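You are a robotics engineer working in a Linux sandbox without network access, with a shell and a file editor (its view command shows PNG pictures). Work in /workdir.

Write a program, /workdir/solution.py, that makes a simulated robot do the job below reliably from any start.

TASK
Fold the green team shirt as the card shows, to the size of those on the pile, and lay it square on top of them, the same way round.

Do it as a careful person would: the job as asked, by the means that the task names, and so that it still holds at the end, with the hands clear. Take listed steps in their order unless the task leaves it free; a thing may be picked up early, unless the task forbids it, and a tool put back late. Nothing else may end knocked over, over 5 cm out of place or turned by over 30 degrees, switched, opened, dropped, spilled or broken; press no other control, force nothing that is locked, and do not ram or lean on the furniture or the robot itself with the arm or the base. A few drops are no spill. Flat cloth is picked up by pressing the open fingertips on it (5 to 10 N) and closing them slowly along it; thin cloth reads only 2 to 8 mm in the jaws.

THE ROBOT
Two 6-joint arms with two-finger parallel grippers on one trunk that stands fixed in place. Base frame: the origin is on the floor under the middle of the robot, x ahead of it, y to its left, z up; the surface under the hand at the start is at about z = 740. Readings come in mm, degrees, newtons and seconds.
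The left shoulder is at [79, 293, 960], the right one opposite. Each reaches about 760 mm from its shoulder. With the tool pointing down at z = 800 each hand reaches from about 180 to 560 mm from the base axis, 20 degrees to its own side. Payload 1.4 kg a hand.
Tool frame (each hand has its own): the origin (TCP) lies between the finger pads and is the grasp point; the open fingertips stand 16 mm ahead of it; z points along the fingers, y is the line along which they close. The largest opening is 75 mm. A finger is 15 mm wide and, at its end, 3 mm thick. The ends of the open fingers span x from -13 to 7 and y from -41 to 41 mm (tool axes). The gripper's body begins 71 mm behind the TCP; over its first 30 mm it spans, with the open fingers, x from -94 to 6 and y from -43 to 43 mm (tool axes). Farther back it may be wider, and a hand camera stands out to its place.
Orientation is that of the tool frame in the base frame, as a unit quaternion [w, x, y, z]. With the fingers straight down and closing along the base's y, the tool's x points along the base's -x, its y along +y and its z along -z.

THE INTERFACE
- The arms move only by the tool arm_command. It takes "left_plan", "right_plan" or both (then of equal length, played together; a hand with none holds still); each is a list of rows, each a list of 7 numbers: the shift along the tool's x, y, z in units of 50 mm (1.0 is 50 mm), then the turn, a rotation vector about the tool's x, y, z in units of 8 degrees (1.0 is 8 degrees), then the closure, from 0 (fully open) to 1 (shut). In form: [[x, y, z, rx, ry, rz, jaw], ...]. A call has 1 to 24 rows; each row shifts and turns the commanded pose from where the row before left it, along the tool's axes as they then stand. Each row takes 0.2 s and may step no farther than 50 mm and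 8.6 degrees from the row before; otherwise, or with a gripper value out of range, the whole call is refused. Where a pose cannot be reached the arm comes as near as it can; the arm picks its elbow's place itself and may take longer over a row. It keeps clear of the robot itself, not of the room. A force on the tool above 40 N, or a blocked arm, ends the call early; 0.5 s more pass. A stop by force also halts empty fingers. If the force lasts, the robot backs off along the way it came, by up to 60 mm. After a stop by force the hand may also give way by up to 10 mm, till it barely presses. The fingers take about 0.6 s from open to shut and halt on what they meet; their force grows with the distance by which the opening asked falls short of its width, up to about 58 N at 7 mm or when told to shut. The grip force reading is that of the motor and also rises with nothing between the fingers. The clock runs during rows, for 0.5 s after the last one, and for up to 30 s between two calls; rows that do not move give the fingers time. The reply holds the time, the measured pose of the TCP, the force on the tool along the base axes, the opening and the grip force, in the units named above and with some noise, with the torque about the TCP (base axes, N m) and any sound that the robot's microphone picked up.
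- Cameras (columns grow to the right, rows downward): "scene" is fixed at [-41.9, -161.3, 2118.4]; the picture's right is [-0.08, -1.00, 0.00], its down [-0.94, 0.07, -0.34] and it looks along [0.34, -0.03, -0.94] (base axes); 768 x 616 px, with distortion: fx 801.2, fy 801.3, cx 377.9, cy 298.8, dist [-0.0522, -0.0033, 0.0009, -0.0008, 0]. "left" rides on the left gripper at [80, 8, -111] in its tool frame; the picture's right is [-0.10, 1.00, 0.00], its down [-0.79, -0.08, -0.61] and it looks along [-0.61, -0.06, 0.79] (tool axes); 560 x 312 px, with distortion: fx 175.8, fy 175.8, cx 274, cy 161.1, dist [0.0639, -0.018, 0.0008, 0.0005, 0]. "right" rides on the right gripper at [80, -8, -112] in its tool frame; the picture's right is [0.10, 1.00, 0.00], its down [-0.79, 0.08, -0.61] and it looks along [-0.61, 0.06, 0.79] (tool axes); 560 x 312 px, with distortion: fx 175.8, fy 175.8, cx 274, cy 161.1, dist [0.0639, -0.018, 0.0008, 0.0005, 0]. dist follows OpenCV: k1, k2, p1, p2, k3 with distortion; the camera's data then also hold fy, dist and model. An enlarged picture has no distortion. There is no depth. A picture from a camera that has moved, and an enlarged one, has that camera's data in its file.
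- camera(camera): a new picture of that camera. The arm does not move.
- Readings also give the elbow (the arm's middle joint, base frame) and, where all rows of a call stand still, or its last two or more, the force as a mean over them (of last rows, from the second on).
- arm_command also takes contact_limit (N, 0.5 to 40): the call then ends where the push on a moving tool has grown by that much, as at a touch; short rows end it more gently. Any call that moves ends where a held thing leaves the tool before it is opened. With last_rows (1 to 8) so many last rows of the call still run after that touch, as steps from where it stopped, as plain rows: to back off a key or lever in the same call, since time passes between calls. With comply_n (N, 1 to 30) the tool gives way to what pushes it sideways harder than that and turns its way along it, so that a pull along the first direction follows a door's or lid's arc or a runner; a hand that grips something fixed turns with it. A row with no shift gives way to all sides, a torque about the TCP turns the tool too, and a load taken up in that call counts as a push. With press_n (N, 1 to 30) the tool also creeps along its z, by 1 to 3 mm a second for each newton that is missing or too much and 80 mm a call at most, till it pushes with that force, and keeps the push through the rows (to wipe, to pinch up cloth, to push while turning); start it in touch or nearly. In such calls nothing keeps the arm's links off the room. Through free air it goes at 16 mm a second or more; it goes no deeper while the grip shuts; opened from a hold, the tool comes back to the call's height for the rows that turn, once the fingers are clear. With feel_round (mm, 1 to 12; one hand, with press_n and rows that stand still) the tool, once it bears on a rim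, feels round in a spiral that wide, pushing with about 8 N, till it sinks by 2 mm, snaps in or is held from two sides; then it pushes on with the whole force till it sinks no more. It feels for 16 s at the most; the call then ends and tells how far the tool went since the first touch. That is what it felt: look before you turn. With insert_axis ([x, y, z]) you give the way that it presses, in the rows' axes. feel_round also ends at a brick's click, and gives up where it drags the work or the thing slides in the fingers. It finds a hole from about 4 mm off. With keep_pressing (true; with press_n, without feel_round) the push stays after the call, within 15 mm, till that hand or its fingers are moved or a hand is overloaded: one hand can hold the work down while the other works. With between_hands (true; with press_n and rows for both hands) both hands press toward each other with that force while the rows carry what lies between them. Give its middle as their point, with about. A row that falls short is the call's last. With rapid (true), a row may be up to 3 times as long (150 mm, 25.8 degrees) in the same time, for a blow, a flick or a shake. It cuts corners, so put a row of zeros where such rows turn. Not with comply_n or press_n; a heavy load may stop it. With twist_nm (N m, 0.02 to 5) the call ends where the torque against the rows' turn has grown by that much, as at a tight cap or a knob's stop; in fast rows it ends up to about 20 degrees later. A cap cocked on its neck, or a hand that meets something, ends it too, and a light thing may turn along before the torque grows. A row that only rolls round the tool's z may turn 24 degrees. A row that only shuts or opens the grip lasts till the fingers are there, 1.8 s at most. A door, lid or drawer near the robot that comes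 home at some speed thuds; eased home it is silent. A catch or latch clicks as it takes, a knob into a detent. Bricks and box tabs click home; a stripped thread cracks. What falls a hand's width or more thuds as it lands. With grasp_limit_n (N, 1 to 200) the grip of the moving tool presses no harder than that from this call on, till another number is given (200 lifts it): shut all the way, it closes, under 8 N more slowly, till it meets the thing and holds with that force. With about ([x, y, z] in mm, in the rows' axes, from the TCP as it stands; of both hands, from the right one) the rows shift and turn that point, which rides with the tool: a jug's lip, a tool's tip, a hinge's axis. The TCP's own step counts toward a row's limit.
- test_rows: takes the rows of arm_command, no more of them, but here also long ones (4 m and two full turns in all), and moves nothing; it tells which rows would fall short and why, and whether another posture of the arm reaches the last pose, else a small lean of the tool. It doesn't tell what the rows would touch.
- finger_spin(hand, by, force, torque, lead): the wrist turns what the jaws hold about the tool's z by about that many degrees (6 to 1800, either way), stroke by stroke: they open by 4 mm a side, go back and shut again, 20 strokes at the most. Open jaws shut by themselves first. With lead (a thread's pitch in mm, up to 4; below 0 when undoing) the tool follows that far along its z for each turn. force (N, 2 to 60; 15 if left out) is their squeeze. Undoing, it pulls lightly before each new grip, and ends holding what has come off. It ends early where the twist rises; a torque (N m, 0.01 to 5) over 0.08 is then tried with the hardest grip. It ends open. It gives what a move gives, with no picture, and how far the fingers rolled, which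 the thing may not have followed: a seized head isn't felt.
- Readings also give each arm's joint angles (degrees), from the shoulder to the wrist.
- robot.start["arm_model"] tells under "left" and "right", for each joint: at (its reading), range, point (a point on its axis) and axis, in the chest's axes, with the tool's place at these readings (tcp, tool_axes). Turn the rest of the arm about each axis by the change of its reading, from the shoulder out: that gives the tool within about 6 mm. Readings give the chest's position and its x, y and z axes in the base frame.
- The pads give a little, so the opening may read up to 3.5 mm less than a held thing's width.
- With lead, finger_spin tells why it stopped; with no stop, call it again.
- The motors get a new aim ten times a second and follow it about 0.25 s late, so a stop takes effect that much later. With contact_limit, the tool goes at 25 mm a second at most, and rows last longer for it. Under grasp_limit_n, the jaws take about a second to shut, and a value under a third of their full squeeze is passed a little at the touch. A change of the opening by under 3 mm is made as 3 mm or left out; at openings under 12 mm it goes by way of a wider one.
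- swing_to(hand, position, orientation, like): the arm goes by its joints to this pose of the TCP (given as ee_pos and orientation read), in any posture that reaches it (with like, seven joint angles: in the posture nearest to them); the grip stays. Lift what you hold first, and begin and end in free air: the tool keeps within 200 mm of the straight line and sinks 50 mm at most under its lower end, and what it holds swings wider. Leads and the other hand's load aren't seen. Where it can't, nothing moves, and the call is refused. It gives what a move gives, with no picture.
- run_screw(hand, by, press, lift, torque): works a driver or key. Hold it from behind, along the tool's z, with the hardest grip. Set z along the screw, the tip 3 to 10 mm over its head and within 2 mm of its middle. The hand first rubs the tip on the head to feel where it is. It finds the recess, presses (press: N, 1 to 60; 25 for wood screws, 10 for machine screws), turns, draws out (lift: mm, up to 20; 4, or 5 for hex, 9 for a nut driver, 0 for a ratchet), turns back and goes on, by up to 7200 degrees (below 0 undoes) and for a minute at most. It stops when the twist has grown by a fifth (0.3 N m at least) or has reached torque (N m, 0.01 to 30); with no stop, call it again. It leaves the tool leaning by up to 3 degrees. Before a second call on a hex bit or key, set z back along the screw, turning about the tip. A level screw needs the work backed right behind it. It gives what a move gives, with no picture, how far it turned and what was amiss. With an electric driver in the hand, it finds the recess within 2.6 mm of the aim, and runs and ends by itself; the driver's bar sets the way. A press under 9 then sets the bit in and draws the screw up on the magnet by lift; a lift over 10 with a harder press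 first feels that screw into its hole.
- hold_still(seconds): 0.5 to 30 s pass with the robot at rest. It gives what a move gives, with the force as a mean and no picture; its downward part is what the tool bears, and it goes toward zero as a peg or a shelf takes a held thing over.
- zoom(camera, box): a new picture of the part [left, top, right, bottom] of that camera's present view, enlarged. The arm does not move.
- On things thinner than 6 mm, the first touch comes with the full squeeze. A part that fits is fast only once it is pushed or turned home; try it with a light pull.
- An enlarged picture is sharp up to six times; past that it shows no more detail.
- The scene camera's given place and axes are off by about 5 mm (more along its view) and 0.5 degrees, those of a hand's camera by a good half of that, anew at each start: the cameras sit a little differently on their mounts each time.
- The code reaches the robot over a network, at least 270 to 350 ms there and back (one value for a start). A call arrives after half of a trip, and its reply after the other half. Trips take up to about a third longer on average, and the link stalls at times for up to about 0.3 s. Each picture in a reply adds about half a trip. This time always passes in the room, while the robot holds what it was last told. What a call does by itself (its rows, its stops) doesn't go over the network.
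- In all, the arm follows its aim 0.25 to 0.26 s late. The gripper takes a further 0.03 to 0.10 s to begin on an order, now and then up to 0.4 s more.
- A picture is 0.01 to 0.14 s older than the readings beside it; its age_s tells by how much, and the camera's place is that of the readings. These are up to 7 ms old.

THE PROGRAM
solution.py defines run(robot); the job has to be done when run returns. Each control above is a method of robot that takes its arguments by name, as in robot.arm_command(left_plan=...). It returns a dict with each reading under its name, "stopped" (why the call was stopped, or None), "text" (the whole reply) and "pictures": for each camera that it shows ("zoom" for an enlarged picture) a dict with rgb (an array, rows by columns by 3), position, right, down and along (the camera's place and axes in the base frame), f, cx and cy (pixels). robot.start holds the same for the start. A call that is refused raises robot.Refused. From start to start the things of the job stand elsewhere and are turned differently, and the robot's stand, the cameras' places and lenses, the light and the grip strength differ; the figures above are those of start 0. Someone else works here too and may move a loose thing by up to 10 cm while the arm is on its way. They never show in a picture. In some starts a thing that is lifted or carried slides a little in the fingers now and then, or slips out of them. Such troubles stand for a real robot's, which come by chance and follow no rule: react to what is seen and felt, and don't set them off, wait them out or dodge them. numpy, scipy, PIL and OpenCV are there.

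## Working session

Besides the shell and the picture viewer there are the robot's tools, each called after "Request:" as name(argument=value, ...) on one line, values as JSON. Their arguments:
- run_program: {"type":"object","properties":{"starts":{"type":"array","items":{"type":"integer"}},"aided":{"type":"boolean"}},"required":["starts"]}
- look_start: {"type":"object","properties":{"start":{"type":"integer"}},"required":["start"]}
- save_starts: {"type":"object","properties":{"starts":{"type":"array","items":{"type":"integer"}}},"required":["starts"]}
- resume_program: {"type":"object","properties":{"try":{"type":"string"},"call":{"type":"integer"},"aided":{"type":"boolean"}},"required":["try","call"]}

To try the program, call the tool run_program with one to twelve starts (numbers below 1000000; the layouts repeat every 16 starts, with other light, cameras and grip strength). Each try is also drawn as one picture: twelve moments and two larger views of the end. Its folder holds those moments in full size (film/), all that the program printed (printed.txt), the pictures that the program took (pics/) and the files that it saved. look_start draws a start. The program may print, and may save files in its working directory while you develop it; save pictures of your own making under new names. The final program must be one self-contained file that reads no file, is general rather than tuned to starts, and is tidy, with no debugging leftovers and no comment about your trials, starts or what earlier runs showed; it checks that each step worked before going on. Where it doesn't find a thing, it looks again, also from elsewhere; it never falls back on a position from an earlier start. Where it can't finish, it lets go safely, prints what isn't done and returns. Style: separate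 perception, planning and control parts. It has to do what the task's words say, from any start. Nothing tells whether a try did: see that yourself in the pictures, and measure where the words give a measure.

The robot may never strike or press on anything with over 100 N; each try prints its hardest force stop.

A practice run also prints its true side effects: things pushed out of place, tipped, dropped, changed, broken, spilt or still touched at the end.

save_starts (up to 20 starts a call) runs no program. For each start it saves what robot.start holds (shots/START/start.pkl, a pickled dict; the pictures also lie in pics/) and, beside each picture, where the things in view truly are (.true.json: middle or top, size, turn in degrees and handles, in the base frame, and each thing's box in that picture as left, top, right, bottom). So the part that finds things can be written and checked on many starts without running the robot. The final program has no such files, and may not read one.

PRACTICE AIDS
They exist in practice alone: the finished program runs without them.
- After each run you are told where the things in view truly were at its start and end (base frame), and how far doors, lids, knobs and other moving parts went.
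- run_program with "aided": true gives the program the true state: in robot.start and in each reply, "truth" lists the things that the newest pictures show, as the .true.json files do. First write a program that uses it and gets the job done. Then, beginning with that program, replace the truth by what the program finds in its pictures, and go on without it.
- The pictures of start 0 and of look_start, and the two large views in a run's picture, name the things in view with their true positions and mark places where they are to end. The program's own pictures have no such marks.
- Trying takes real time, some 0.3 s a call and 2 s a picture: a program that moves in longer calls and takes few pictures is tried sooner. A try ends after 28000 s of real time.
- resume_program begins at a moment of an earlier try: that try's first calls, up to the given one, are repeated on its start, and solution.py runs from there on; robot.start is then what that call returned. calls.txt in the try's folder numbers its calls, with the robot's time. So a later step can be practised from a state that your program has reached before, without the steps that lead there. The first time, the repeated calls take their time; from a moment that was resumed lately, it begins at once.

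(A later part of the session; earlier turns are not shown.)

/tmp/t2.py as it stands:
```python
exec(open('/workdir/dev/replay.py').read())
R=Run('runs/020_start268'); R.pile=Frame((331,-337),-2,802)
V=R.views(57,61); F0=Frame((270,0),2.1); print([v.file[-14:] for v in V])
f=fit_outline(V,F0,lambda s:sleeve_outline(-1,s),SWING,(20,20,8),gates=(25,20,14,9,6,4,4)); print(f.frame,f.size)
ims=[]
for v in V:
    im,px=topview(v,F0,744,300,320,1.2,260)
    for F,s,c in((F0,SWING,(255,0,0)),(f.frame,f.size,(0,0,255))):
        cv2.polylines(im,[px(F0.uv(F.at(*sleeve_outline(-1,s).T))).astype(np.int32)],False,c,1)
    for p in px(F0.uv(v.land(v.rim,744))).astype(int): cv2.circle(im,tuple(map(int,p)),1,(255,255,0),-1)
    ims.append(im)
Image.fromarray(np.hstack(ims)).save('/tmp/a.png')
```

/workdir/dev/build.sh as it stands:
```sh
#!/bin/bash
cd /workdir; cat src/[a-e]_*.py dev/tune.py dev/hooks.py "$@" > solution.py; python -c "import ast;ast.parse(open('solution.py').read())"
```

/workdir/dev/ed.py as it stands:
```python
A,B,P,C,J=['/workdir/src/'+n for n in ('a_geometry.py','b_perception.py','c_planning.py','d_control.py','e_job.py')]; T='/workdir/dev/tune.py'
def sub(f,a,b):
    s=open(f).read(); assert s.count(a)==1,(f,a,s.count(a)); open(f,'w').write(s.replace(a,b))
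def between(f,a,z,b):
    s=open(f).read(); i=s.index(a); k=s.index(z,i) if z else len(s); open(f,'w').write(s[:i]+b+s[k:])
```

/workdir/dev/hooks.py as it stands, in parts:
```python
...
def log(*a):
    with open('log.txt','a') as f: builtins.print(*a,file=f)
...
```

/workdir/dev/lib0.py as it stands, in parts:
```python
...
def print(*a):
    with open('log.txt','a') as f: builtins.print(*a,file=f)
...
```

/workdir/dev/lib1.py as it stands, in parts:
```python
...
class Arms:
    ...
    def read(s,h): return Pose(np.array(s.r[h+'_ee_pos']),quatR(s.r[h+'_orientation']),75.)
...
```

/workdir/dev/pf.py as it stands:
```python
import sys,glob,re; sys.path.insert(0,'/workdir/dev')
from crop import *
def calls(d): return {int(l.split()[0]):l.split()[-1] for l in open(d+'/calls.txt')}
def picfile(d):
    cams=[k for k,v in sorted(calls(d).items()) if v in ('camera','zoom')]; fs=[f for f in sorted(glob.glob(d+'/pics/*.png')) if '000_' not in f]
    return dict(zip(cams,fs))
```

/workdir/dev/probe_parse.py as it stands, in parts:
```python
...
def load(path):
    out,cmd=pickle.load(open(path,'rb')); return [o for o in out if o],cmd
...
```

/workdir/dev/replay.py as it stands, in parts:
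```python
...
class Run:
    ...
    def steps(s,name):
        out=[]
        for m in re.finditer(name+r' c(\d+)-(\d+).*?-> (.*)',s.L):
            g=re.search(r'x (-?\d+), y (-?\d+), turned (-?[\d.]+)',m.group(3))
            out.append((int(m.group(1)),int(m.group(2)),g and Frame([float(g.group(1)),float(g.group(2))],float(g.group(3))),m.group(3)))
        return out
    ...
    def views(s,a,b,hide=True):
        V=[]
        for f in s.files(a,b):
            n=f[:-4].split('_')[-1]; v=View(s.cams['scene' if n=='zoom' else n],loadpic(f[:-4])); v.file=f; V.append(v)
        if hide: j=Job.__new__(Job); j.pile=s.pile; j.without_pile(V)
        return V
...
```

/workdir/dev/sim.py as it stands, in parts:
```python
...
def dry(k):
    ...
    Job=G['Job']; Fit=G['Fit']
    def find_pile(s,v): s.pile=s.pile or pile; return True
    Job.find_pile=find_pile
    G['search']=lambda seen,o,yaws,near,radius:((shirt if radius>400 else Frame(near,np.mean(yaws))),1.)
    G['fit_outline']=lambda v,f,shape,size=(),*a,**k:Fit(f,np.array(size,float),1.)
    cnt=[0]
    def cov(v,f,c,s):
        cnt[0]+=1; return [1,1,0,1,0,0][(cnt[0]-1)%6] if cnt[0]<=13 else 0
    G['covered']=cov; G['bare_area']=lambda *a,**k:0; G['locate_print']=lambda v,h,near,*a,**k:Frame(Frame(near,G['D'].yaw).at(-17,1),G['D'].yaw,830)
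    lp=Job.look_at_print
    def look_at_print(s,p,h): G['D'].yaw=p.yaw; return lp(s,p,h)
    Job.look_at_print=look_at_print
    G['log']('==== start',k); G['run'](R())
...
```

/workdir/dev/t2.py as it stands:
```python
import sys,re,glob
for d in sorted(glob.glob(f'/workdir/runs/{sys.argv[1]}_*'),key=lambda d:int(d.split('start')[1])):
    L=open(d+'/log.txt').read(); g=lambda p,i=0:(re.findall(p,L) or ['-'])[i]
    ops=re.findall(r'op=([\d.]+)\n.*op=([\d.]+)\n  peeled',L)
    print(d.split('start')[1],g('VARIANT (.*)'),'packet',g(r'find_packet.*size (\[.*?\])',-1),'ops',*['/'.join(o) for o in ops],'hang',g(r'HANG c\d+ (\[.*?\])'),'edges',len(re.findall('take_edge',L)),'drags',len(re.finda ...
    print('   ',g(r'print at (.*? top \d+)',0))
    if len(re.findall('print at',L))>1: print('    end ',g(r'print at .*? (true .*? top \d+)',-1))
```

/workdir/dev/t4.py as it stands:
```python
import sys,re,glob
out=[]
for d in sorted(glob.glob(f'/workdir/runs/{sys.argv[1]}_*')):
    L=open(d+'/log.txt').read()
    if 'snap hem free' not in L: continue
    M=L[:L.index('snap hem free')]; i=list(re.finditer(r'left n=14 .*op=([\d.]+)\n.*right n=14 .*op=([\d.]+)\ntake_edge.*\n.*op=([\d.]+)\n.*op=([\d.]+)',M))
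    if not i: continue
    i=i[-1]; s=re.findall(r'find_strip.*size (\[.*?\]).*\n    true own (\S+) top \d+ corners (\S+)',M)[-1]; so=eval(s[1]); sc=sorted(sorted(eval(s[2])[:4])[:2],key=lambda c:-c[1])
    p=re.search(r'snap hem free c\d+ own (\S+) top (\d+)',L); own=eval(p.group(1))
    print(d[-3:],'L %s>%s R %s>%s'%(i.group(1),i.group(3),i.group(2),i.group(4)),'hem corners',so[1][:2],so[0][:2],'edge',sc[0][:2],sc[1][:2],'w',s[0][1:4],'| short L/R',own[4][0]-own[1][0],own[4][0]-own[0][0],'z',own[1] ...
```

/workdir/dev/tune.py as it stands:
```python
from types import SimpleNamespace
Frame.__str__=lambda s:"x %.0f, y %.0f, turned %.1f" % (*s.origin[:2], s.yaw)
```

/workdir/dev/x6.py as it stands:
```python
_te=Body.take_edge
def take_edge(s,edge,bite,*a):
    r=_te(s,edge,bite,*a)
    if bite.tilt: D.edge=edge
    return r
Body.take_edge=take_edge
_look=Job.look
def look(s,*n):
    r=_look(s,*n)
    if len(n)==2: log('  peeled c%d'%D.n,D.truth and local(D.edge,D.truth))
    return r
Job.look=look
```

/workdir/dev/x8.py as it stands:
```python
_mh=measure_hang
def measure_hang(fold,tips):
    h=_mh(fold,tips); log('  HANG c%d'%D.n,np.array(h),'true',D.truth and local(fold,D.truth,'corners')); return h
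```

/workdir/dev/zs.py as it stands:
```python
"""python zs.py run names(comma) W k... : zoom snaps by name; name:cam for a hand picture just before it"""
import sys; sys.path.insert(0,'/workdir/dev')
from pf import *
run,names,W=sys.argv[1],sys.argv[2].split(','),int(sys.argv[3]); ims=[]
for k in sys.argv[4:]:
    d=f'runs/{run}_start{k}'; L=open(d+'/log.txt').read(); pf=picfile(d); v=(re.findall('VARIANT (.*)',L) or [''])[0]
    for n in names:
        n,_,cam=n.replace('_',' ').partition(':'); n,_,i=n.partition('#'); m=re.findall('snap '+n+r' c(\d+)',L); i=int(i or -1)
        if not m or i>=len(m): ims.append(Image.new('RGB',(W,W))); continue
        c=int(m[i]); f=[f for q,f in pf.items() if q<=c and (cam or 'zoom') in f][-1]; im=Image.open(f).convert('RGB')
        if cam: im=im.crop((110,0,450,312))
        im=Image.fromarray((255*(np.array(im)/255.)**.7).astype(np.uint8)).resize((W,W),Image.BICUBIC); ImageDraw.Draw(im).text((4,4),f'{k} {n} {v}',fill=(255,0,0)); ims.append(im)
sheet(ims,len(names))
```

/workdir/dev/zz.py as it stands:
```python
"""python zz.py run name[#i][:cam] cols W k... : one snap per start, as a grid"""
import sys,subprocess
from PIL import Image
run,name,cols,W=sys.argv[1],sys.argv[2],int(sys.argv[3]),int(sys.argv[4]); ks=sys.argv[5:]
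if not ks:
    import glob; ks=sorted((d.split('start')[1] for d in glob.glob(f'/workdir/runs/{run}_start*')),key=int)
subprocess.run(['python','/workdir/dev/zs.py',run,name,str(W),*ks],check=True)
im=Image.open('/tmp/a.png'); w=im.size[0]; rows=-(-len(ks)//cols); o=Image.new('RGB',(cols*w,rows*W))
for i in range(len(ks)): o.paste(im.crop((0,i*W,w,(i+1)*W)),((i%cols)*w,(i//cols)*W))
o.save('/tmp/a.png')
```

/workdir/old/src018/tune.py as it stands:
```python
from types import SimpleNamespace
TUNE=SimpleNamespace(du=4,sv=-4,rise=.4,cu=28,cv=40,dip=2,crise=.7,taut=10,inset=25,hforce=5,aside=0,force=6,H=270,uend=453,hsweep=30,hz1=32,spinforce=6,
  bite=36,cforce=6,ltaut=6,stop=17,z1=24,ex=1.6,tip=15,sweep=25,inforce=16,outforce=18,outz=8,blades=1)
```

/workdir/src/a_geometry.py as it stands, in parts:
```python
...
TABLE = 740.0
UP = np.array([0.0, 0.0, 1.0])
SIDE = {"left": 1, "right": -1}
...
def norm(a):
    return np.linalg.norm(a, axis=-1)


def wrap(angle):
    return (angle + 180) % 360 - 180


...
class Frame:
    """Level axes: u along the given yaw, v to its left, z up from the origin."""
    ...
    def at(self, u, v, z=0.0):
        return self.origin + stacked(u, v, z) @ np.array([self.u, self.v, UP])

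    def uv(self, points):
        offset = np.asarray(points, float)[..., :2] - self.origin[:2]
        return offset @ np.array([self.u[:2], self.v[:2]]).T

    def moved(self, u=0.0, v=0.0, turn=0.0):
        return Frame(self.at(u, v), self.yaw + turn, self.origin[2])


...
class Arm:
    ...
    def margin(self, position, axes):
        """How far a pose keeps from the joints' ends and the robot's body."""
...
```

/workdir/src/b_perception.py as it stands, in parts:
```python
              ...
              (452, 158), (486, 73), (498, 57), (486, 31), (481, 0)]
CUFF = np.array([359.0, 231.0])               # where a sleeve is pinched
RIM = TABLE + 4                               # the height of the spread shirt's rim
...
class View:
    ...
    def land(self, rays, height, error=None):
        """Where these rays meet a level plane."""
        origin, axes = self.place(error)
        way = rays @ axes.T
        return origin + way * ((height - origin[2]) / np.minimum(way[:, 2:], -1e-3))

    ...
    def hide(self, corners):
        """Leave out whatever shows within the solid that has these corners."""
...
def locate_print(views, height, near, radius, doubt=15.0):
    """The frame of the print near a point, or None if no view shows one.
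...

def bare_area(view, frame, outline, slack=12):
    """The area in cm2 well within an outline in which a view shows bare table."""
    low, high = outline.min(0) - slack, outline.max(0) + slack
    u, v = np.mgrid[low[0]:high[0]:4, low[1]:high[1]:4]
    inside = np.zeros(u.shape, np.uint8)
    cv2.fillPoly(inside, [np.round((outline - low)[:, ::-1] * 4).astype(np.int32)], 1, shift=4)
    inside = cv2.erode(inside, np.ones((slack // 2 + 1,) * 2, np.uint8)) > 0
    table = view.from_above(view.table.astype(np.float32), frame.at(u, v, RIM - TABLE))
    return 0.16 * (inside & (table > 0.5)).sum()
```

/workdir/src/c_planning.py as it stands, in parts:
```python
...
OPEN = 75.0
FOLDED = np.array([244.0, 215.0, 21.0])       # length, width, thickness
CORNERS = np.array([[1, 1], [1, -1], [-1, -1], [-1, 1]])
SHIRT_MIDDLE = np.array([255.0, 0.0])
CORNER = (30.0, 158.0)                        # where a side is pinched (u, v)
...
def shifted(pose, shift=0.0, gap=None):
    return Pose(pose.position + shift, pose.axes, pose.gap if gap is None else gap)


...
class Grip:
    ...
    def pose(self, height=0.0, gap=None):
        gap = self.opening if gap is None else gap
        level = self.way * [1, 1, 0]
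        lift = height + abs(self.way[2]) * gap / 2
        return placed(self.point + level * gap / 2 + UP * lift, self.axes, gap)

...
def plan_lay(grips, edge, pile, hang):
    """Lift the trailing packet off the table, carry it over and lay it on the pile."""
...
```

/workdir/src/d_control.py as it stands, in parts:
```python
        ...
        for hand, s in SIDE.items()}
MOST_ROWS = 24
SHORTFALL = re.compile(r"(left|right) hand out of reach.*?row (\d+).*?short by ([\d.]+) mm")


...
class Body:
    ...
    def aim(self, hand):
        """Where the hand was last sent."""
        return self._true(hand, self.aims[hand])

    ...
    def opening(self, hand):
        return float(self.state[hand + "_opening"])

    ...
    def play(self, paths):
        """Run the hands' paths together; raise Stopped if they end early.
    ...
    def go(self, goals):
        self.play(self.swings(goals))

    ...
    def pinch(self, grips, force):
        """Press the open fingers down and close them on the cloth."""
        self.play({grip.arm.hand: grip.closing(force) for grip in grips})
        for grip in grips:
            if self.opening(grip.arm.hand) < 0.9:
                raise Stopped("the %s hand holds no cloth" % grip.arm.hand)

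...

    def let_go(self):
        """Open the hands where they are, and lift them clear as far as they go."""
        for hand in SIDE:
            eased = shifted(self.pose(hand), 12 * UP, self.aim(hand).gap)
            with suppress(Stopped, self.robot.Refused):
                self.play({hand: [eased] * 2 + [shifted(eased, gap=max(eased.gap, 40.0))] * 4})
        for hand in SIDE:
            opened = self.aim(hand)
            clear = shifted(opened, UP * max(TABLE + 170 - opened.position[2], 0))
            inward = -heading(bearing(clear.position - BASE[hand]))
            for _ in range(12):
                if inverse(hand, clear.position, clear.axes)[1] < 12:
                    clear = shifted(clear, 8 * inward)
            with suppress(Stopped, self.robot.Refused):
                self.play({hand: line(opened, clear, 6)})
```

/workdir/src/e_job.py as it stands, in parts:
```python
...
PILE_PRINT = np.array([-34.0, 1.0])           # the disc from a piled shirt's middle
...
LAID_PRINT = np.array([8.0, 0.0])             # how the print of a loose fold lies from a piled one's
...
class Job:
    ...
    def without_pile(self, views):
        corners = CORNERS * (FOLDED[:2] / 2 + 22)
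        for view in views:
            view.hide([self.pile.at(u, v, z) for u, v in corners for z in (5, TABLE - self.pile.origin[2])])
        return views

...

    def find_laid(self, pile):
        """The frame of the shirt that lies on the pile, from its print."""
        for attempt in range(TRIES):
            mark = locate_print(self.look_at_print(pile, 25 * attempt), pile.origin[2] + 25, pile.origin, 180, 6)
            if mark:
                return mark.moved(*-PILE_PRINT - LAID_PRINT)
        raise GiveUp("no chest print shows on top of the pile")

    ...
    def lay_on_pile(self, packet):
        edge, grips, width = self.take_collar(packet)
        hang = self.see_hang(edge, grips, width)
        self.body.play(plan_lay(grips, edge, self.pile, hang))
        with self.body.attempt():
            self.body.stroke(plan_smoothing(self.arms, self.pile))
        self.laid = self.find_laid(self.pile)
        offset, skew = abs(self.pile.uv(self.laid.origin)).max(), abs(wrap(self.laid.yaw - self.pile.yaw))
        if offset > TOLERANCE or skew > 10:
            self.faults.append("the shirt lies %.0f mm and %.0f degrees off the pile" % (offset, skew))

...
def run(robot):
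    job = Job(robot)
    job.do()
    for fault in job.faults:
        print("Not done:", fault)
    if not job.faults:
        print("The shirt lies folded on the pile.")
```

```bash
cd /workdir; cat > /tmp/c.py <<'E'
import sys; sys.path.insert(0,'/workdir/dev')
from replay import *
for d in sorted(glob.glob('/workdir/runs/02[67]_start*')):
    R=Run(d); out=[]
    st=R.steps('find_laid')
    for a,b,F,t in (st[0],st[-1]):
        V=R.views(a,b,hide=False)
        for v in V: v.hide([F.at(u,w,z) for u,w in CORNERS*(FOLDED[:2]/2+35) for z in (0,100)])
        out+=[[int((norm(F.uv(v.land(v.rim,RIM)))<260).sum()) for v in V],'|']
    print(d[-3:],*out)
E
python /tmp/c.py
```

```text
352 [0, 0, 0] | [0, 0, 0] |
353 [0, 0, 0] | [0, 0, 0] |
354 [0, 0, 0] | [0, 0, 0] |
355 [0, 0, 0] | [38, 34, 18] |
356 [0, 0, 0] | [0, 0, 0] |
357 [0, 0, 0] | [0, 0, 0] |
358 [0, 0, 0] | [0, 0, 0] |
359 [0, 0, 0] | [0, 0, 0] |
360 [0, 0, 0] | [0, 0, 0] |
361 [0, 0, 0] | [0, 0, 0] |
362 [0, 0, 0] | [0, 0, 0] |
363 [0, 0, 0] | [0, 0, 0] |
368 [0, 0, 0] | [0, 0, 0] |
369 [0, 0, 0] | [0, 0, 0] |
370 [0, 0, 0] | [0, 0, 0] |
371 [0, 0, 0] | [0, 0, 0] |
372 [0, 0, 0] | [0, 0, 0] |
375 [0, 0, 0] | [0, 0, 0] |
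377 [0, 0, 19] | [12, 14, 6] |
379 [0, 0, 0] | [0, 0, 0] |
380 [0, 0, 0] | [0, 0, 0] |
381 [0, 0, 0] | [0, 0, 0] |
382 [0, 0, 0] | [0, 0, 0] |
383 [0, 0, 0] | [0, 0, 0] |
```

```bash
cd /workdir; cat > /tmp/e3.py <<'E'
exec(open('/workdir/dev/ed.py').read())
sub(B,'''def bare_area(''','''def stack_corners(frame, margin, height):
    """The corners of a box that holds a stack of folded shirts with this margin."""
    table = Frame(frame.origin, frame.yaw)
    return [table.at(u, v, z) for u, v in CORNERS * (FOLDED[:2] / 2 + margin) for z in (0, height)]


def juts_out(views, frame):
    """Whether the views show cloth well outside a stack whose top has this frame."""
    for view in views:
        view.hide(stack_corners(frame, 35, frame.origin[2] - TABLE + 12))
    return sum((norm(frame.uv(view.land(view.rim, RIM))) < 260).sum() for view in views) > 15


def bare_area(''')
sub(P,'''FOLDED = np.array([244.0, 215.0, 21.0])       # length, width, thickness
CORNERS = np.array([[1, 1], [1, -1], [-1, -1], [-1, 1]])
''','')
sub(B,"CUFF = np.array(",'''FOLDED = np.array([244.0, 215.0, 21.0])       # length, width, thickness
CORNERS = np.array([[1, 1], [1, -1], [-1, -1], [-1, 1]])
CUFF = np.array(''')
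sub(J,'''        corners = CORNERS * (FOLDED[:2] / 2 + 22)
        for view in views:
            view.hide([self.pile.at(u, v, z) for u, v in corners for z in (5, TABLE - self.pile.origin[2])])
''','''        for view in views:
            view.hide(stack_corners(self.pile, 22, self.pile.origin[2] - TABLE + 5))
''')
sub(J,'''            mark = locate_print(self.look_at_print(pile, 25 * attempt), pile.origin[2] + 25, pile.origin, 180, 6)
            if mark:
                return mark.moved(*-PILE_PRINT - LAID_PRINT)
''','''            views = self.look_at_print(pile, 25 * attempt)
            mark = locate_print(views, pile.origin[2] + 25, pile.origin, 180, 6)
            if mark:
                laid = mark.moved(*-PILE_PRINT - LAID_PRINT)
                if juts_out(views, laid):
                    self.faults.append("the shirt and the pile do not lie on one another")
                return laid
''')
sub(J,'''    def find_laid(''','''    def glance_at_pile(self):
        """Follow the pile if the fixed camera shows that it has been moved."""
        known = self.pile
        if self.find_pile(self.body.look("scene")) and norm(known.uv(self.pile.origin)) < 20:
            self.pile = known

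    def find_laid(''')
sub(J,'''        self.body.play(plan_lay(grips, edge, self.pile, hang))
''','''        self.glance_at_pile()
        self.body.play(plan_lay(grips, edge, self.pile, hang))
''')
sub(J,"    for fault in job.faults:","    for fault in dict.fromkeys(job.faults):")
between(C,"    def let_go(self):","        for hand in SIDE:\n            opened = self.aim",'''    def let_go(self):
        """Lower what the hands hold, open them, and lift them clear as far as they go."""
        eased = {}
        for hand in SIDE:
            here = shifted(self.pose(hand), 12 * UP, self.aim(hand).gap)
            holding = here.gap < EMPTY < self.opening(hand)
            eased[hand] = [shifted(here, holding * min(TABLE + 125 - here.position[2], 0) * UP)] * 2
        with suppress(Stopped, self.robot.Refused):
            self.play(eased)
        for hand in SIDE:
            with suppress(Stopped, self.robot.Refused):
                self.play({hand: [shifted(self.aim(hand), gap=max(self.aim(hand).gap, 40.0))] * 4})
''')
sub(C,"self.opening(grip.arm.hand) < 0.9:","self.opening(grip.arm.hand) < EMPTY:")
sub(C,"MOST_ROWS = 24\n","MOST_ROWS = 24\nEMPTY = 0.9                                   # shut fingers that read less hold nothing\n")
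E
python /tmp/e3.py; cat >> dev/x8.py <<'E'
_fp=Job.find_pile
def find_pile(s,views):
    k=s.pile; r=_fp(s,views)
    if len(views)==1: log('  GLANCE',r,k.uv(s.pile.origin),round(wrap(s.pile.yaw-k.yaw),1))
    return r
Job.find_pile=find_pile
E
sed -i "s/G\['covered'\]=cov;/G['covered']=cov; G['juts_out']=lambda *a:False;/" dev/sim.py
dev/build.sh dev/x6.py dev/x8.py; timeout 550 python dev/sim.py 0 11; grep -E '!!|room=-|Error|====|GLANCE' /tmp/dry/log.txt | cut -c1-160 | head -50; cat > /tmp/c.py <<'E'
import sys; sys.path.insert(0,'/workdir/dev')
from replay import *
for d in sorted(glob.glob('/workdir/runs/026_start35[45]')):
    R=Run(d); a,b,F,t=R.steps('find_laid')[-1]; print(juts_out(R.views(a,b,hide=False),Frame(F.origin,F.yaw,827)))
E
python /tmp/c.py
```

```text
The shirt lies folded on the pile.
The shirt lies folded on the pile.
==== start 0
==== start 11
False
True
```

Request:
run_program(starts=[384,386,389,390,391,392,393,394,395,397,398,399], aided=true)

```text
start 384: the program ran to its end; ended at 285 s after 149 calls; force stops 0; side effects: none; picture: runs/028_start384/film.png
truly, at the start (base frame, mm): green team shirt middle [499.0, 65.0, 742.0], its own corners (two of the hem, then the upper outer ends) [[241.0, -119.0, 742.0], [238.0, 246.0, 743.0], [624.0, 341.0, 743.0], [628.0, -208.0, 743.0]], the middle of its top edge [723.0, 67.0, 742.0], 100% lying open; folded team shirt middle [334.0, -324.0, 792.0], turned -103.0 degrees; folded team shirt middle [335.0, -340.0, 771.0], turned -101.0 degrees; folded team shirt middle [342.0, -333.0, 750.0], turned -104.0 degrees
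truly, at the end (base frame, mm): green team shirt middle [319.0, -313.0, 812.0], its own corners (two of the hem, then the upper outer ends) [[440.0, -314.0, 814.0], [423.0, -375.0, 812.0], [348.0, -291.0, 814.0], [324.0, -346.0, 810.0]], the middle of its top edge [421.0, -345.0, 814.0], 29% lying open; folded team shirt middle [335.0, -322.0, 792.0], turned -101.0 degrees; folded team shirt middle [336.0, -337.0, 771.0], turned -100.0 degrees; folded team shirt middle [343.0, -332.0, 750.0], turned -103.0 degrees
The shirt lies folded on the pile.

start 386: the program ran to its end; ended at 304 s after 160 calls; force stops 0; side effects: none; picture: runs/028_start386/film.png
truly, at the start (base frame, mm): green team shirt middle [453.0, -38.0, 742.0], its own corners (two of the hem, then the upper outer ends) [[177.0, -195.0, 742.0], [212.0, 169.0, 743.0], [606.0, 223.0, 743.0], [553.0, -323.0, 743.0]], the middle of its top edge [676.0, -59.0, 742.0], 100% lying open; folded team shirt middle [411.0, -517.0, 792.0], turned -69.0 degrees; folded team shirt middle [417.0, -522.0, 771.0], turned -68.0 degrees; folded team shirt middle [420.0, -512.0, 750.0], turned -70.0 degrees
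truly, at the end (base frame, mm): green team shirt middle [411.0, -506.0, 812.0], its own corners (two of the hem, then the upper outer ends) [[507.0, -421.0, 813.0], [536.0, -490.0, 813.0], [419.0, -458.0, 813.0], [445.0, -547.0, 811.0]], the middle of its top edge [512.0, -463.0, 809.0], 29% lying open
The shirt lies folded on the pile.

start 389: the program ran to its end; ended at 307 s after 160 calls; force stops 0; side effects: none; picture: runs/028_start389/film.png
truly, at the start (base frame, mm): green team shirt middle [455.0, 145.0, 742.0], its own corners (two of the hem, then the upper outer ends) [[210.0, -57.0, 742.0], [182.0, 307.0, 743.0], [560.0, 428.0, 743.0], [603.0, -119.0, 743.0]], the middle of its top edge [678.0, 162.0, 742.0], 100% lying open; folded team shirt middle [323.0, -308.0, 792.0], turned -100.0 degrees; folded team shirt middle [324.0, -322.0, 771.0], turned -99.0 degrees; folded team shirt middle [331.0, -318.0, 750.0], turned -102.0 degrees
truly, at the end (base frame, mm): green team shirt middle [306.0, -301.0, 814.0], its own corners (two of the hem, then the upper outer ends) [[419.0, -284.0, 811.0], [428.0, -340.0, 813.0], [322.0, -276.0, 812.0], [307.0, -339.0, 812.0]], the middle of its top edge [416.0, -302.0, 814.0], 28% lying open; folded team shirt middle [327.0, -307.0, 792.0], turned -99.0 degrees; folded team shirt middle [328.0, -321.0, 771.0], turned -98.0 degrees; folded team shirt middle [334.0, -317.0, 750.0], turned -101.0 degrees
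Not done: the shirt lies 30 mm and 12 degrees off the pile

start 390: the program ran to its end; ended at 306 s after 166 calls; force stops 0; side effects: none; picture: runs/028_start390/film.png
truly, at the start (base frame, mm): green team shirt middle [483.0, 32.0, 742.0], its own corners (two of the hem, then the upper outer ends) [[206.0, -124.0, 742.0], [243.0, 239.0, 743.0], [637.0, 293.0, 743.0], [582.0, -254.0, 742.0]], the middle of its top edge [706.0, 10.0, 742.0], 100% lying open; folded team shirt middle [406.0, -473.0, 792.0], turned -91.0 degrees; folded team shirt middle [409.0, -480.0, 771.0], turned -90.0 degrees; folded team shirt middle [414.0, -476.0, 750.0], turned -93.0 degrees
truly, at the end (base frame, mm): green team shirt middle [398.0, -454.0, 813.0], its own corners (two of the hem, then the upper outer ends) [[509.0, -422.0, 811.0], [516.0, -475.0, 815.0], [410.0, -428.0, 812.0], [416.0, -490.0, 812.0]], the middle of its top edge [498.0, -462.0, 813.0], 27% lying open; folded team shirt middle [409.0, -455.0, 792.0], turned -89.0 degrees
The shirt lies folded on the pile.

start 391: the program ran to its end; ended at 297 s after 153 calls; force stops 0; side effects: none; picture: runs/028_start391/film.png
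truly, at the start (base frame, mm): green team shirt middle [459.0, 165.0, 742.0], its own corners (two of the hem, then the upper outer ends) [[170.0, 34.0, 742.0], [237.0, 392.0, 743.0], [634.0, 412.0, 743.0], [533.0, -128.0, 743.0]], the middle of its top edge [679.0, 124.0, 742.0], 100% lying open; folded team shirt middle [320.0, -271.0, 792.0], turned -101.0 degrees; folded team shirt middle [321.0, -286.0, 771.0], turned -100.0 degrees; folded team shirt middle [327.0, -281.0, 750.0], turned -103.0 degrees
truly, at the end (base frame, mm): green team shirt middle [318.0, -263.0, 814.0], its own corners (two of the hem, then the upper outer ends) [[428.0, -256.0, 820.0], [439.0, -315.0, 818.0], [343.0, -224.0, 816.0], [307.0, -292.0, 807.0]], the middle of its top edge [425.0, -286.0, 815.0], 27% lying open; folded team shirt middle [327.0, -265.0, 792.0], turned -101.0 degrees; folded team shirt middle [328.0, -280.0, 771.0], turned -100.0 degrees; folded team shirt middle [334.0, -275.0, 750.0], turned -102.0 degrees
The shirt lies folded on the pile.

start 392: the program ran to its end; ended at 265 s after 150 calls; force stops 0; side effects: none; picture: runs/028_start392/film.png
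truly, at the start (base frame, mm): green team shirt middle [540.0, 71.0, 742.0], its own corners (two of the hem, then the upper outer ends) [[291.0, -126.0, 742.0], [271.0, 238.0, 743.0], [651.0, 352.0, 743.0], [682.0, -196.0, 743.0]], the middle of its top edge [764.0, 83.0, 742.0], 100% lying open; folded team shirt middle [434.0, -356.0, 792.0], turned -112.0 degrees; folded team shirt middle [433.0, -365.0, 771.0], turned -111.0 degrees; folded team shirt middle [441.0, -359.0, 750.0], turned -113.0 degrees
truly, at the end (base frame, mm): green team shirt middle [430.0, -344.0, 813.0], its own corners (two of the hem, then the upper outer ends) [[547.0, -361.0, 814.0], [514.0, -430.0, 815.0], [457.0, -334.0, 811.0], [419.0, -351.0, 808.0]], the middle of its top edge [535.0, -387.0, 817.0], 29% lying open; folded team shirt middle [432.0, -345.0, 792.0], turned -110.0 degrees; folded team shirt middle [431.0, -355.0, 771.0], turned -109.0 degrees; folded team shirt middle [438.0, -349.0, 750.0], turned -111.0 degrees
The shirt lies folded on the pile.

start 393: the program ran to its end; ended at 281 s after 150 calls; force stops 0; side effects: none; picture: runs/028_start393/film.png
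truly, at the start (base frame, mm): green team shirt middle [540.0, 155.0, 742.0], its own corners (two of the hem, then the upper outer ends) [[249.0, 27.0, 742.0], [321.0, 385.0, 743.0], [718.0, 400.0, 743.0], [611.0, -139.0, 743.0]], the middle of its top edge [759.0, 112.0, 742.0], 100% lying open; folded team shirt middle [418.0, -345.0, 792.0], turned -89.0 degrees; folded team shirt middle [424.0, -350.0, 771.0], turned -88.0 degrees; folded team shirt middle [426.0, -346.0, 750.0], turned -91.0 degrees
truly, at the end (base frame, mm): green team shirt middle [393.0, -337.0, 813.0], its own corners (two of the hem, then the upper outer ends) [[497.0, -320.0, 813.0], [521.0, -374.0, 813.0], [399.0, -293.0, 815.0], [402.0, -368.0, 812.0]], the middle of its top edge [502.0, -344.0, 811.0], 28% lying open; folded team shirt middle [410.0, -336.0, 792.0], turned -88.0 degrees; folded team shirt middle [417.0, -340.0, 771.0], turned -87.0 degrees; folded team shirt middle [420.0, -336.0, 750.0], turned -90.0 degrees
The shirt lies folded on the pile.

start 394: the program ran to its end; ended at 299 s after 164 calls; force stops 0; side effects: none; picture: runs/028_start394/film.png
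truly, at the start (base frame, mm): green team shirt middle [519.0, 63.0, 742.0], its own corners (two of the hem, then the upper outer ends) [[314.0, -179.0, 742.0], [221.0, 173.0, 743.0], [571.0, 361.0, 743.0], [712.0, -170.0, 743.0]], the middle of its top edge [735.0, 121.0, 742.0], 100% lying open; folded team shirt middle [361.0, -353.0, 792.0], turned -88.0 degrees; folded team shirt middle [368.0, -358.0, 771.0], turned -87.0 degrees; folded team shirt middle [370.0, -354.0, 750.0], turned -90.0 degrees
truly, at the end (base frame, mm): green team shirt middle [345.0, -353.0, 813.0], its own corners (two of the hem, then the upper outer ends) [[464.0, -325.0, 813.0], [453.0, -365.0, 817.0], [356.0, -322.0, 814.0], [360.0, -381.0, 811.0]], the middle of its top edge [453.0, -351.0, 828.0], 28% lying open; folded team shirt middle [360.0, -354.0, 792.0], turned -87.0 degrees; folded team shirt middle [366.0, -361.0, 771.0], turned -86.0 degrees; folded team shirt middle [370.0, -357.0, 750.0], turned -89.0 degrees
The shirt lies folded on the pile.

start 395: the program ran to its end; ended at 306 s after 159 calls; force stops 0; side effects: none; picture: runs/028_start395/film.png
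truly, at the start (base frame, mm): green team shirt middle [460.0, -67.0, 742.0], its own corners (two of the hem, then the upper outer ends) [[199.0, -248.0, 742.0], [201.0, 117.0, 743.0], [588.0, 207.0, 743.0], [585.0, -342.0, 743.0]], the middle of its top edge [684.0, -68.0, 742.0], 100% lying open; folded team shirt middle [393.0, -559.0, 792.0], turned -62.0 degrees; folded team shirt middle [399.0, -564.0, 771.0], turned -61.0 degrees; folded team shirt middle [401.0, -556.0, 750.0], turned -64.0 degrees
truly, at the end (base frame, mm): green team shirt middle [378.0, -558.0, 813.0], its own corners (two of the hem, then the upper outer ends) [[463.0, -474.0, 815.0], [491.0, -520.0, 812.0], [358.0, -538.0, 811.0], [400.0, -581.0, 810.0]], the middle of its top edge [473.0, -500.0, 812.0], 28% lying open
The shirt lies folded on the pile.

start 397: the program ran to its end; ended at 288 s after 156 calls; force stops 0; side effects: none; picture: runs/028_start397/film.png
truly, at the start (base frame, mm): green team shirt middle [489.0, 52.0, 742.0], its own corners (two of the hem, then the upper outer ends) [[249.0, -156.0, 742.0], [212.0, 207.0, 743.0], [587.0, 338.0, 743.0], [643.0, -208.0, 743.0]], the middle of its top edge [712.0, 75.0, 742.0], 100% lying open; folded team shirt middle [320.0, -358.0, 792.0], turned -103.0 degrees; folded team shirt middle [320.0, -373.0, 771.0], turned -102.0 degrees; folded team shirt middle [327.0, -366.0, 750.0], turned -105.0 degrees
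truly, at the end (base frame, mm): green team shirt middle [315.0, -340.0, 812.0], its own corners (two of the hem, then the upper outer ends) [[431.0, -344.0, 818.0], [416.0, -404.0, 813.0], [341.0, -309.0, 815.0], [323.0, -354.0, 807.0]], the middle of its top edge [425.0, -368.0, 817.0], 29% lying open; folded team shirt middle [325.0, -351.0, 792.0], turned -102.0 degrees; folded team shirt middle [326.0, -367.0, 771.0], turned -100.0 degrees; folded team shirt middle [333.0, -361.0, 750.0], turned -103.0 degrees
The shirt lies folded on the pile.

start 398: the program ran to its end; ended at 291 s after 154 calls; force stops 0; side effects: none; picture: runs/028_start398/film.png
truly, at the start (base frame, mm): green team shirt middle [530.0, 168.0, 742.0], its own corners (two of the hem, then the upper outer ends) [[302.0, -53.0, 742.0], [245.0, 307.0, 743.0], [613.0, 458.0, 743.0], [698.0, -84.0, 743.0]], the middle of its top edge [751.0, 202.0, 742.0], 100% lying open; folded team shirt middle [439.0, -268.0, 792.0], turned -96.0 degrees; folded team shirt middle [441.0, -278.0, 771.0], turned -95.0 degrees; folded team shirt middle [447.0, -275.0, 750.0], turned -97.0 degrees
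truly, at the end (base frame, mm): green team shirt middle [417.0, -259.0, 813.0], its own corners (two of the hem, then the upper outer ends) [[527.0, -252.0, 811.0], [524.0, -304.0, 817.0], [435.0, -234.0, 813.0], [415.0, -279.0, 807.0]], the middle of its top edge [535.0, -271.0, 812.0], 28% lying open; folded team shirt middle [430.0, -260.0, 792.0], turned -95.0 degrees; folded team shirt middle [433.0, -270.0, 771.0], turned -94.0 degrees; folded team shirt middle [439.0, -267.0, 750.0], turned -96.0 degrees
The shirt lies folded on the pile.

start 399: the program ran to its end; ended at 299 s after 159 calls; force stops 0; side effects: none; picture: runs/028_start399/film.png
truly, at the start (base frame, mm): green team shirt middle [461.0, 25.0, 742.0], its own corners (two of the hem, then the upper outer ends) [[203.0, -160.0, 742.0], [199.0, 205.0, 743.0], [585.0, 301.0, 743.0], [591.0, -248.0, 743.0]], the middle of its top edge [685.0, 28.0, 742.0], 100% lying open; folded team shirt middle [361.0, -452.0, 792.0], turned -79.0 degrees; folded team shirt middle [368.0, -453.0, 771.0], turned -78.0 degrees; folded team shirt middle [372.0, -445.0, 750.0], turned -81.0 degrees
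truly, at the end (base frame, mm): green team shirt middle [333.0, -443.0, 815.0], its own corners (two of the hem, then the upper outer ends) [[443.0, -372.0, 814.0], [445.0, -433.0, 813.0], [337.0, -402.0, 815.0], [376.0, -485.0, 812.0]], the middle of its top edge [426.0, -419.0, 808.0], 27% lying open; folded team shirt middle [354.0, -440.0, 792.0], turned -78.0 degrees; folded team shirt middle [361.0, -442.0, 771.0], turned -77.0 degrees; folded team shirt middle [366.0, -436.0, 750.0], turned -79.0 degrees
Not done: the shirt lies 33 mm and 5 degrees off the pile
```

```bash
cd /workdir; python dev/t2.py 028 | grep -v "    end"; grep -h GLANCE runs/028*/log.txt | tr '\n' ' '; python dev/t4.py 028 | cut -d'|' -f2 | tr '\n' ';'; python dev/zz.py 028 seen 4 420
```

```text
384 - packet [236.9 217.1] ops 7.8/7.1 7.8/7.1 hang [-15.3   1.   -3.6] edges 2 drags 2
    [-20.8   5.7] -1.0 true [[-124,-100,15],[93,-91,15],[112,90,18],[-116,125,7],[89,-4,13]] top 33
386 - packet [237.6 207. ] ops 8.8/7.5 8.8/7.5 hang [-5.2 -7.1  2.3] edges 2 drags 2
    [-11.    0.3] 2.7 true [[-110,111,4],[-108,-102,15],[118,-90,10],[120,104,13],[105,5,7]] top 33
389 - packet [236.8 210.5] ops 7.4/7.9 7.4/7.7 hang [-11.7   1.4   7.2] edges 2 drags 2
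    [-29.6   6. ] 11.6 true [[-112,-114,11],[112,-82,4],[110,86,13],[-121,102,21],[88,20,14]] top 42
390 - packet [237.9 212.4] ops 7.0/7.0 7.0/7.0 hang [-1.1 -0.2  1.7] edges 2 drags 2
    [-6.4 -1.5] 1.7 true [[-115,-106,12],[111,-87,15],[118,92,7],[-111,106,15],[88,-6,11]] top 39
391 - packet [243.3 208.5] ops 7.1/7.1 7.1/7.1 hang [-1.8  0.2  1.7] edges 2 drags 2
    [-8.2 -5.2] 4.8 true [[-92,-109,15],[107,-98,8],[111,91,9],[-113,102,23],[102,0,13]] top 38
392 - packet [241.  222.3] ops 7.8/8.2 7.8/8.2 hang [ 3.6  0.2 -6.6] edges 2 drags 2
    [1.  3.6] -5.4 true [[-115,-101,13],[88,-114,18],[130,87,3],[-98,116,13],[111,-1,17]] top 31
393 - packet [236.  214.3] ops 7.5/7.5 7.5/7.5 hang [-16.4  -3.3   0.1] edges 2 drags 2
    [-18.6  -7.4] -0.3 true [[-115,113,9],[-121,-102,6],[105,-90,10],[98,88,5],[89,-9,13]] top 36
394 - packet [238.8 220.8] ops 9.0/8.3 8.6/8.3 hang [-18.2  -0.5   1.9] edges 2 drags 2
    [-15.2  -0.4] 0.0 true [[-119,-107,17],[97,-89,12],[113,80,11],[-112,116,1],[93,-3,27]] top 32
395 - packet [232.1 208.1] ops 8.5/7.7 8.5/7.7 hang [-12.8  -9.    8.8] edges 2 drags 2
    [-18.9   6.7] 3.5 true [[-113,113,18],[-120,-105,15],[108,-91,16],[106,92,21],[93,8,10]] top 32
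397 - packet [240.2 215.5] ops 7.0/8.1 7.0/8.1 hang [-5.1 -5.2  3.7] edges 2 drags 2
    [-11.1   8.5] 1.1 true [[-115,-104,19],[108,-90,13],[116,93,5],[-112,114,12],[102,5,14]] top 33
398 - packet [245.  217.6] ops 7.8/7.3 7.8/7.3 hang [ 0.3 -0.  -3.4] edges 2 drags 2
    [-8.7  2.7] 1.1 true [[-114,-108,16],[95,-104,6],[93,104,10],[-111,109,22],[103,0,13]] top 34
399 - packet [233.3 201.2] ops 7.9/9.2 7.9/9.2 hang [-41.1  -4.1   5. ] edges 2 drags 2
    [-32.5   2.1] 5.3 true [[-124,89,21],[-110,-101,31],[101,-75,9],[106,109,7],[75,8,6]] top 43
  GLANCE True [-5.9  4.5] -0.9   GLANCE True [-8.7 -4.3] -0.2   GLANCE True [-11.1   4.5] -1.7   GLANCE True [-5.4 -5.2] -0.2   GLANCE True [-11.9   6.1] -0.9   GLANCE True [-1.3 -3.2] -0.3   GLANCE True [-2.1  1.1] -0.1   GLANCE True [-4.2  0.8] -0.2   GLANCE True [-9.9 -4.7] 0.1   GLANCE True [-9.   4.4] -1.1   GLANCE True [-1.2 -3. ] 0.1   GLANCE True [-7.3 -4. ] -0.2  short L/R 11 14 z 5 5 top 40; short L/R 6 12 z 5 6 top 41; short L/R 9 14 z 6 4 top 47; short L/R 14 17 z 4 6 top 46; short L/R 5 26 z 11 5 top 48; short L/R 20 22 z 6 5 top 44; short L/R 2 24 z 11 6 top 48; short L/R 14 19 z 4 5 top 41; short L/R 8 11 z 4 5 top 46; short L/R 23 13 z 7 5 top 38; short L/R 16 29 z 7 4 top 48; short L/R 9 7 z 4 6 top 44;
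```

View /tmp/a.png

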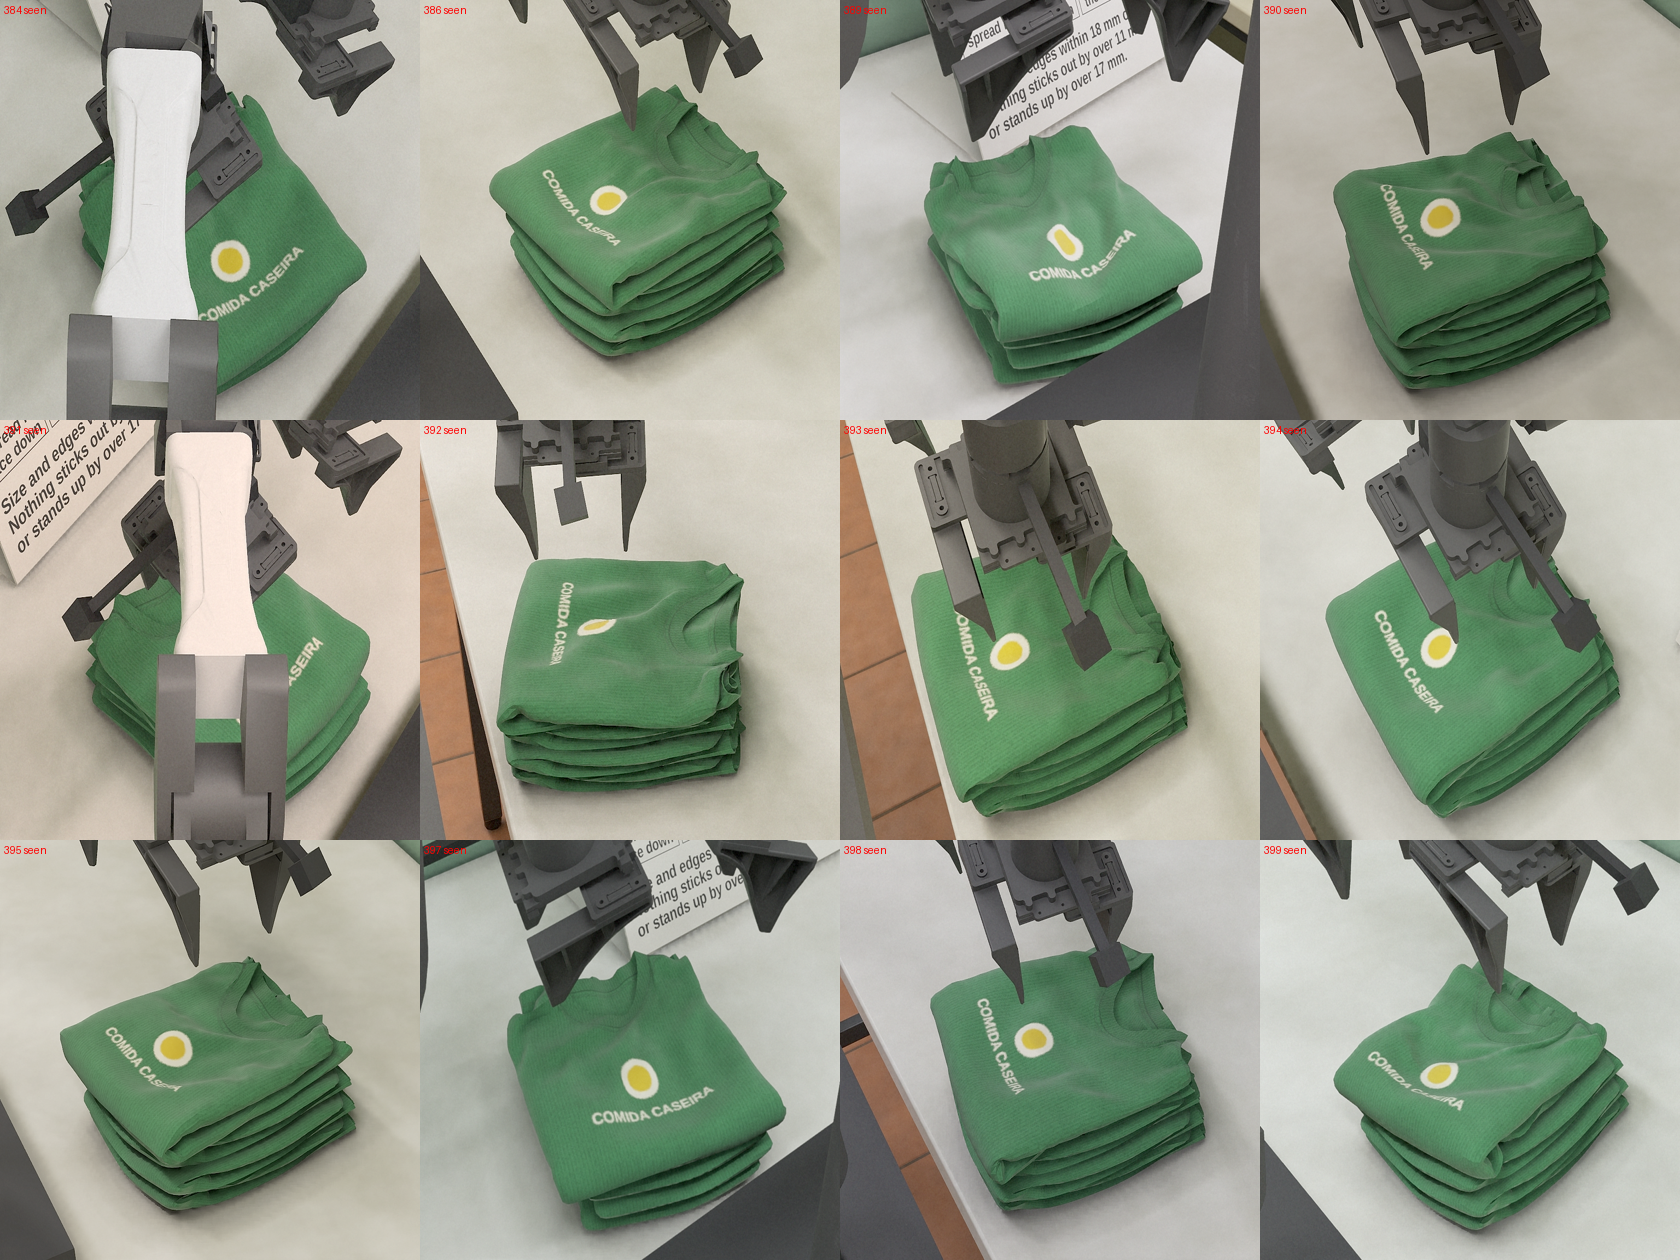

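```bash
cd /workdir; ls runs/028_start399/pics | tail -5; ls shots/0/pics; python - <<'E'
import json
for t in json.load(open('/workdir/shots/0/pics/000_scene.true.json')) if True else []:
    print(json.dumps(t)[:900])
E
cat dev/laid.py
```

```text
182_scene.png
184_right.json
184_right.png
186_zoom.json
186_zoom.png
000_left.json
000_left.png
000_left.true.json
000_right.json
000_right.png
000_right.true.json
000_scene.json
000_scene.png
000_scene.true.json
"time_s"
"things"
"""python dev/laid.py run which(0 first look, -1 last) cols k... : top views of the laid shirt in the true pile frame"""
exec(open('/workdir/dev/replay.py').read())
run,which,cols=sys.argv[1],int(sys.argv[2]),int(sys.argv[3]); ks=sys.argv[4:] or sorted((d.split('start')[1] for d in glob.glob(f'/workdir/runs/{run}_start*')),key=int)
ims=[]; res=float(os.environ.get('RES',.8)); H=160
for k in ks:
    R=Run(f'/workdir/runs/{run}_start{k}'); st=R.steps('find_laid')
    if not st: continue
    a,b,F,_=st[which]; V=R.views(a,b,False)
    piles=re.findall(r'    pile x (-?\d+), y (-?\d+), turned (-?[\d.]+)',R.L); x,y,t=map(float,piles[-1]); P=Frame((x,y),t,802) if which==0 else Frame(F.origin,F.yaw,802)
    U,W=np.meshgrid(np.arange(H,-H,-res),np.arange(H,-H,-res),indexing='ij'); G=P.at(U,W,18)
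    T=[topview(v,P,820,H,H,res)[0].astype(float) for v in V]
    good=[v.from_above((v.rgb.max(-1)>0).astype(np.float32),G)*(.05+v.from_above((v.cloth|v.table|(v.rgb[...,0]>130)).astype(np.float32),G)) for v in V]
    score=[g*(1+.3*np.sign(W*P.uv(v.place()[0])[1])) if v.camera.spread.size>6 else g*.5 for g,v in zip(good,V)]
    T=[np.clip(t*225/np.percentile(t[t.sum(-1)>0].reshape(-1,3),93,axis=0),0,255) for t in T]
    im=np.ascontiguousarray(np.choose(np.argmax(score,0)[...,None],T).astype(np.uint8)); px=lambda uv:np.c_[(H-uv[:,1])/res,(H-uv[:,0])/res]
    cv2.polylines(im,[px(CORNERS*FOLDED[:2]/2).astype(np.int32)],True,(255,0,0),1)
    im=Image.fromarray(im); ImageDraw.Draw(im).text((3,3),f"{k} "+(re.findall('VARIANT (.*)',R.L) or [''])[0],fill=(255,0,0)); ims.append(im)
w,h=ims[0].size; o=Image.new('RGB',(cols*w,h*-(-len(ims)//cols)))
for i,im in enumerate(ims): o.paste(im,((i%cols)*w,(i//cols)*h))
o.save('/tmp/a.png')
```

```bash
cd /workdir; python - <<'E'
import json
for t in json.load(open('/workdir/shots/0/pics/000_scene.true.json'))['things'][:2]:
    print(json.dumps(t)[:900])
E
python dev/laid.py 028 0 4
```

```text
{"name": "green team shirt", "centre": [499.0, 65.0, 742.0], "corners": [[238.0, 246.0, 743.0], [241.0, -119.0, 742.0], [628.0, -208.0, 743.0], [624.0, 341.0, 743.0]], "top_z": 747.0, "own_corners": [[241.0, -119.0, 742.0], [238.0, 246.0, 743.0], [624.0, 341.0, 743.0], [628.0, -208.0, 743.0]], "lies_open": 1.0, "neck": [723.0, 67.0, 742.0], "box": [122, 167, 384, 434]}
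{"name": "folded team shirt", "centre": [334.0, -324.0, 792.0], "size": [215.0, 244.0, 21.0], "yaw": -103.0, "tilt": 0, "foot_top_z": [781.0, 802.0], "box": [404, 281, 524, 419]}
```

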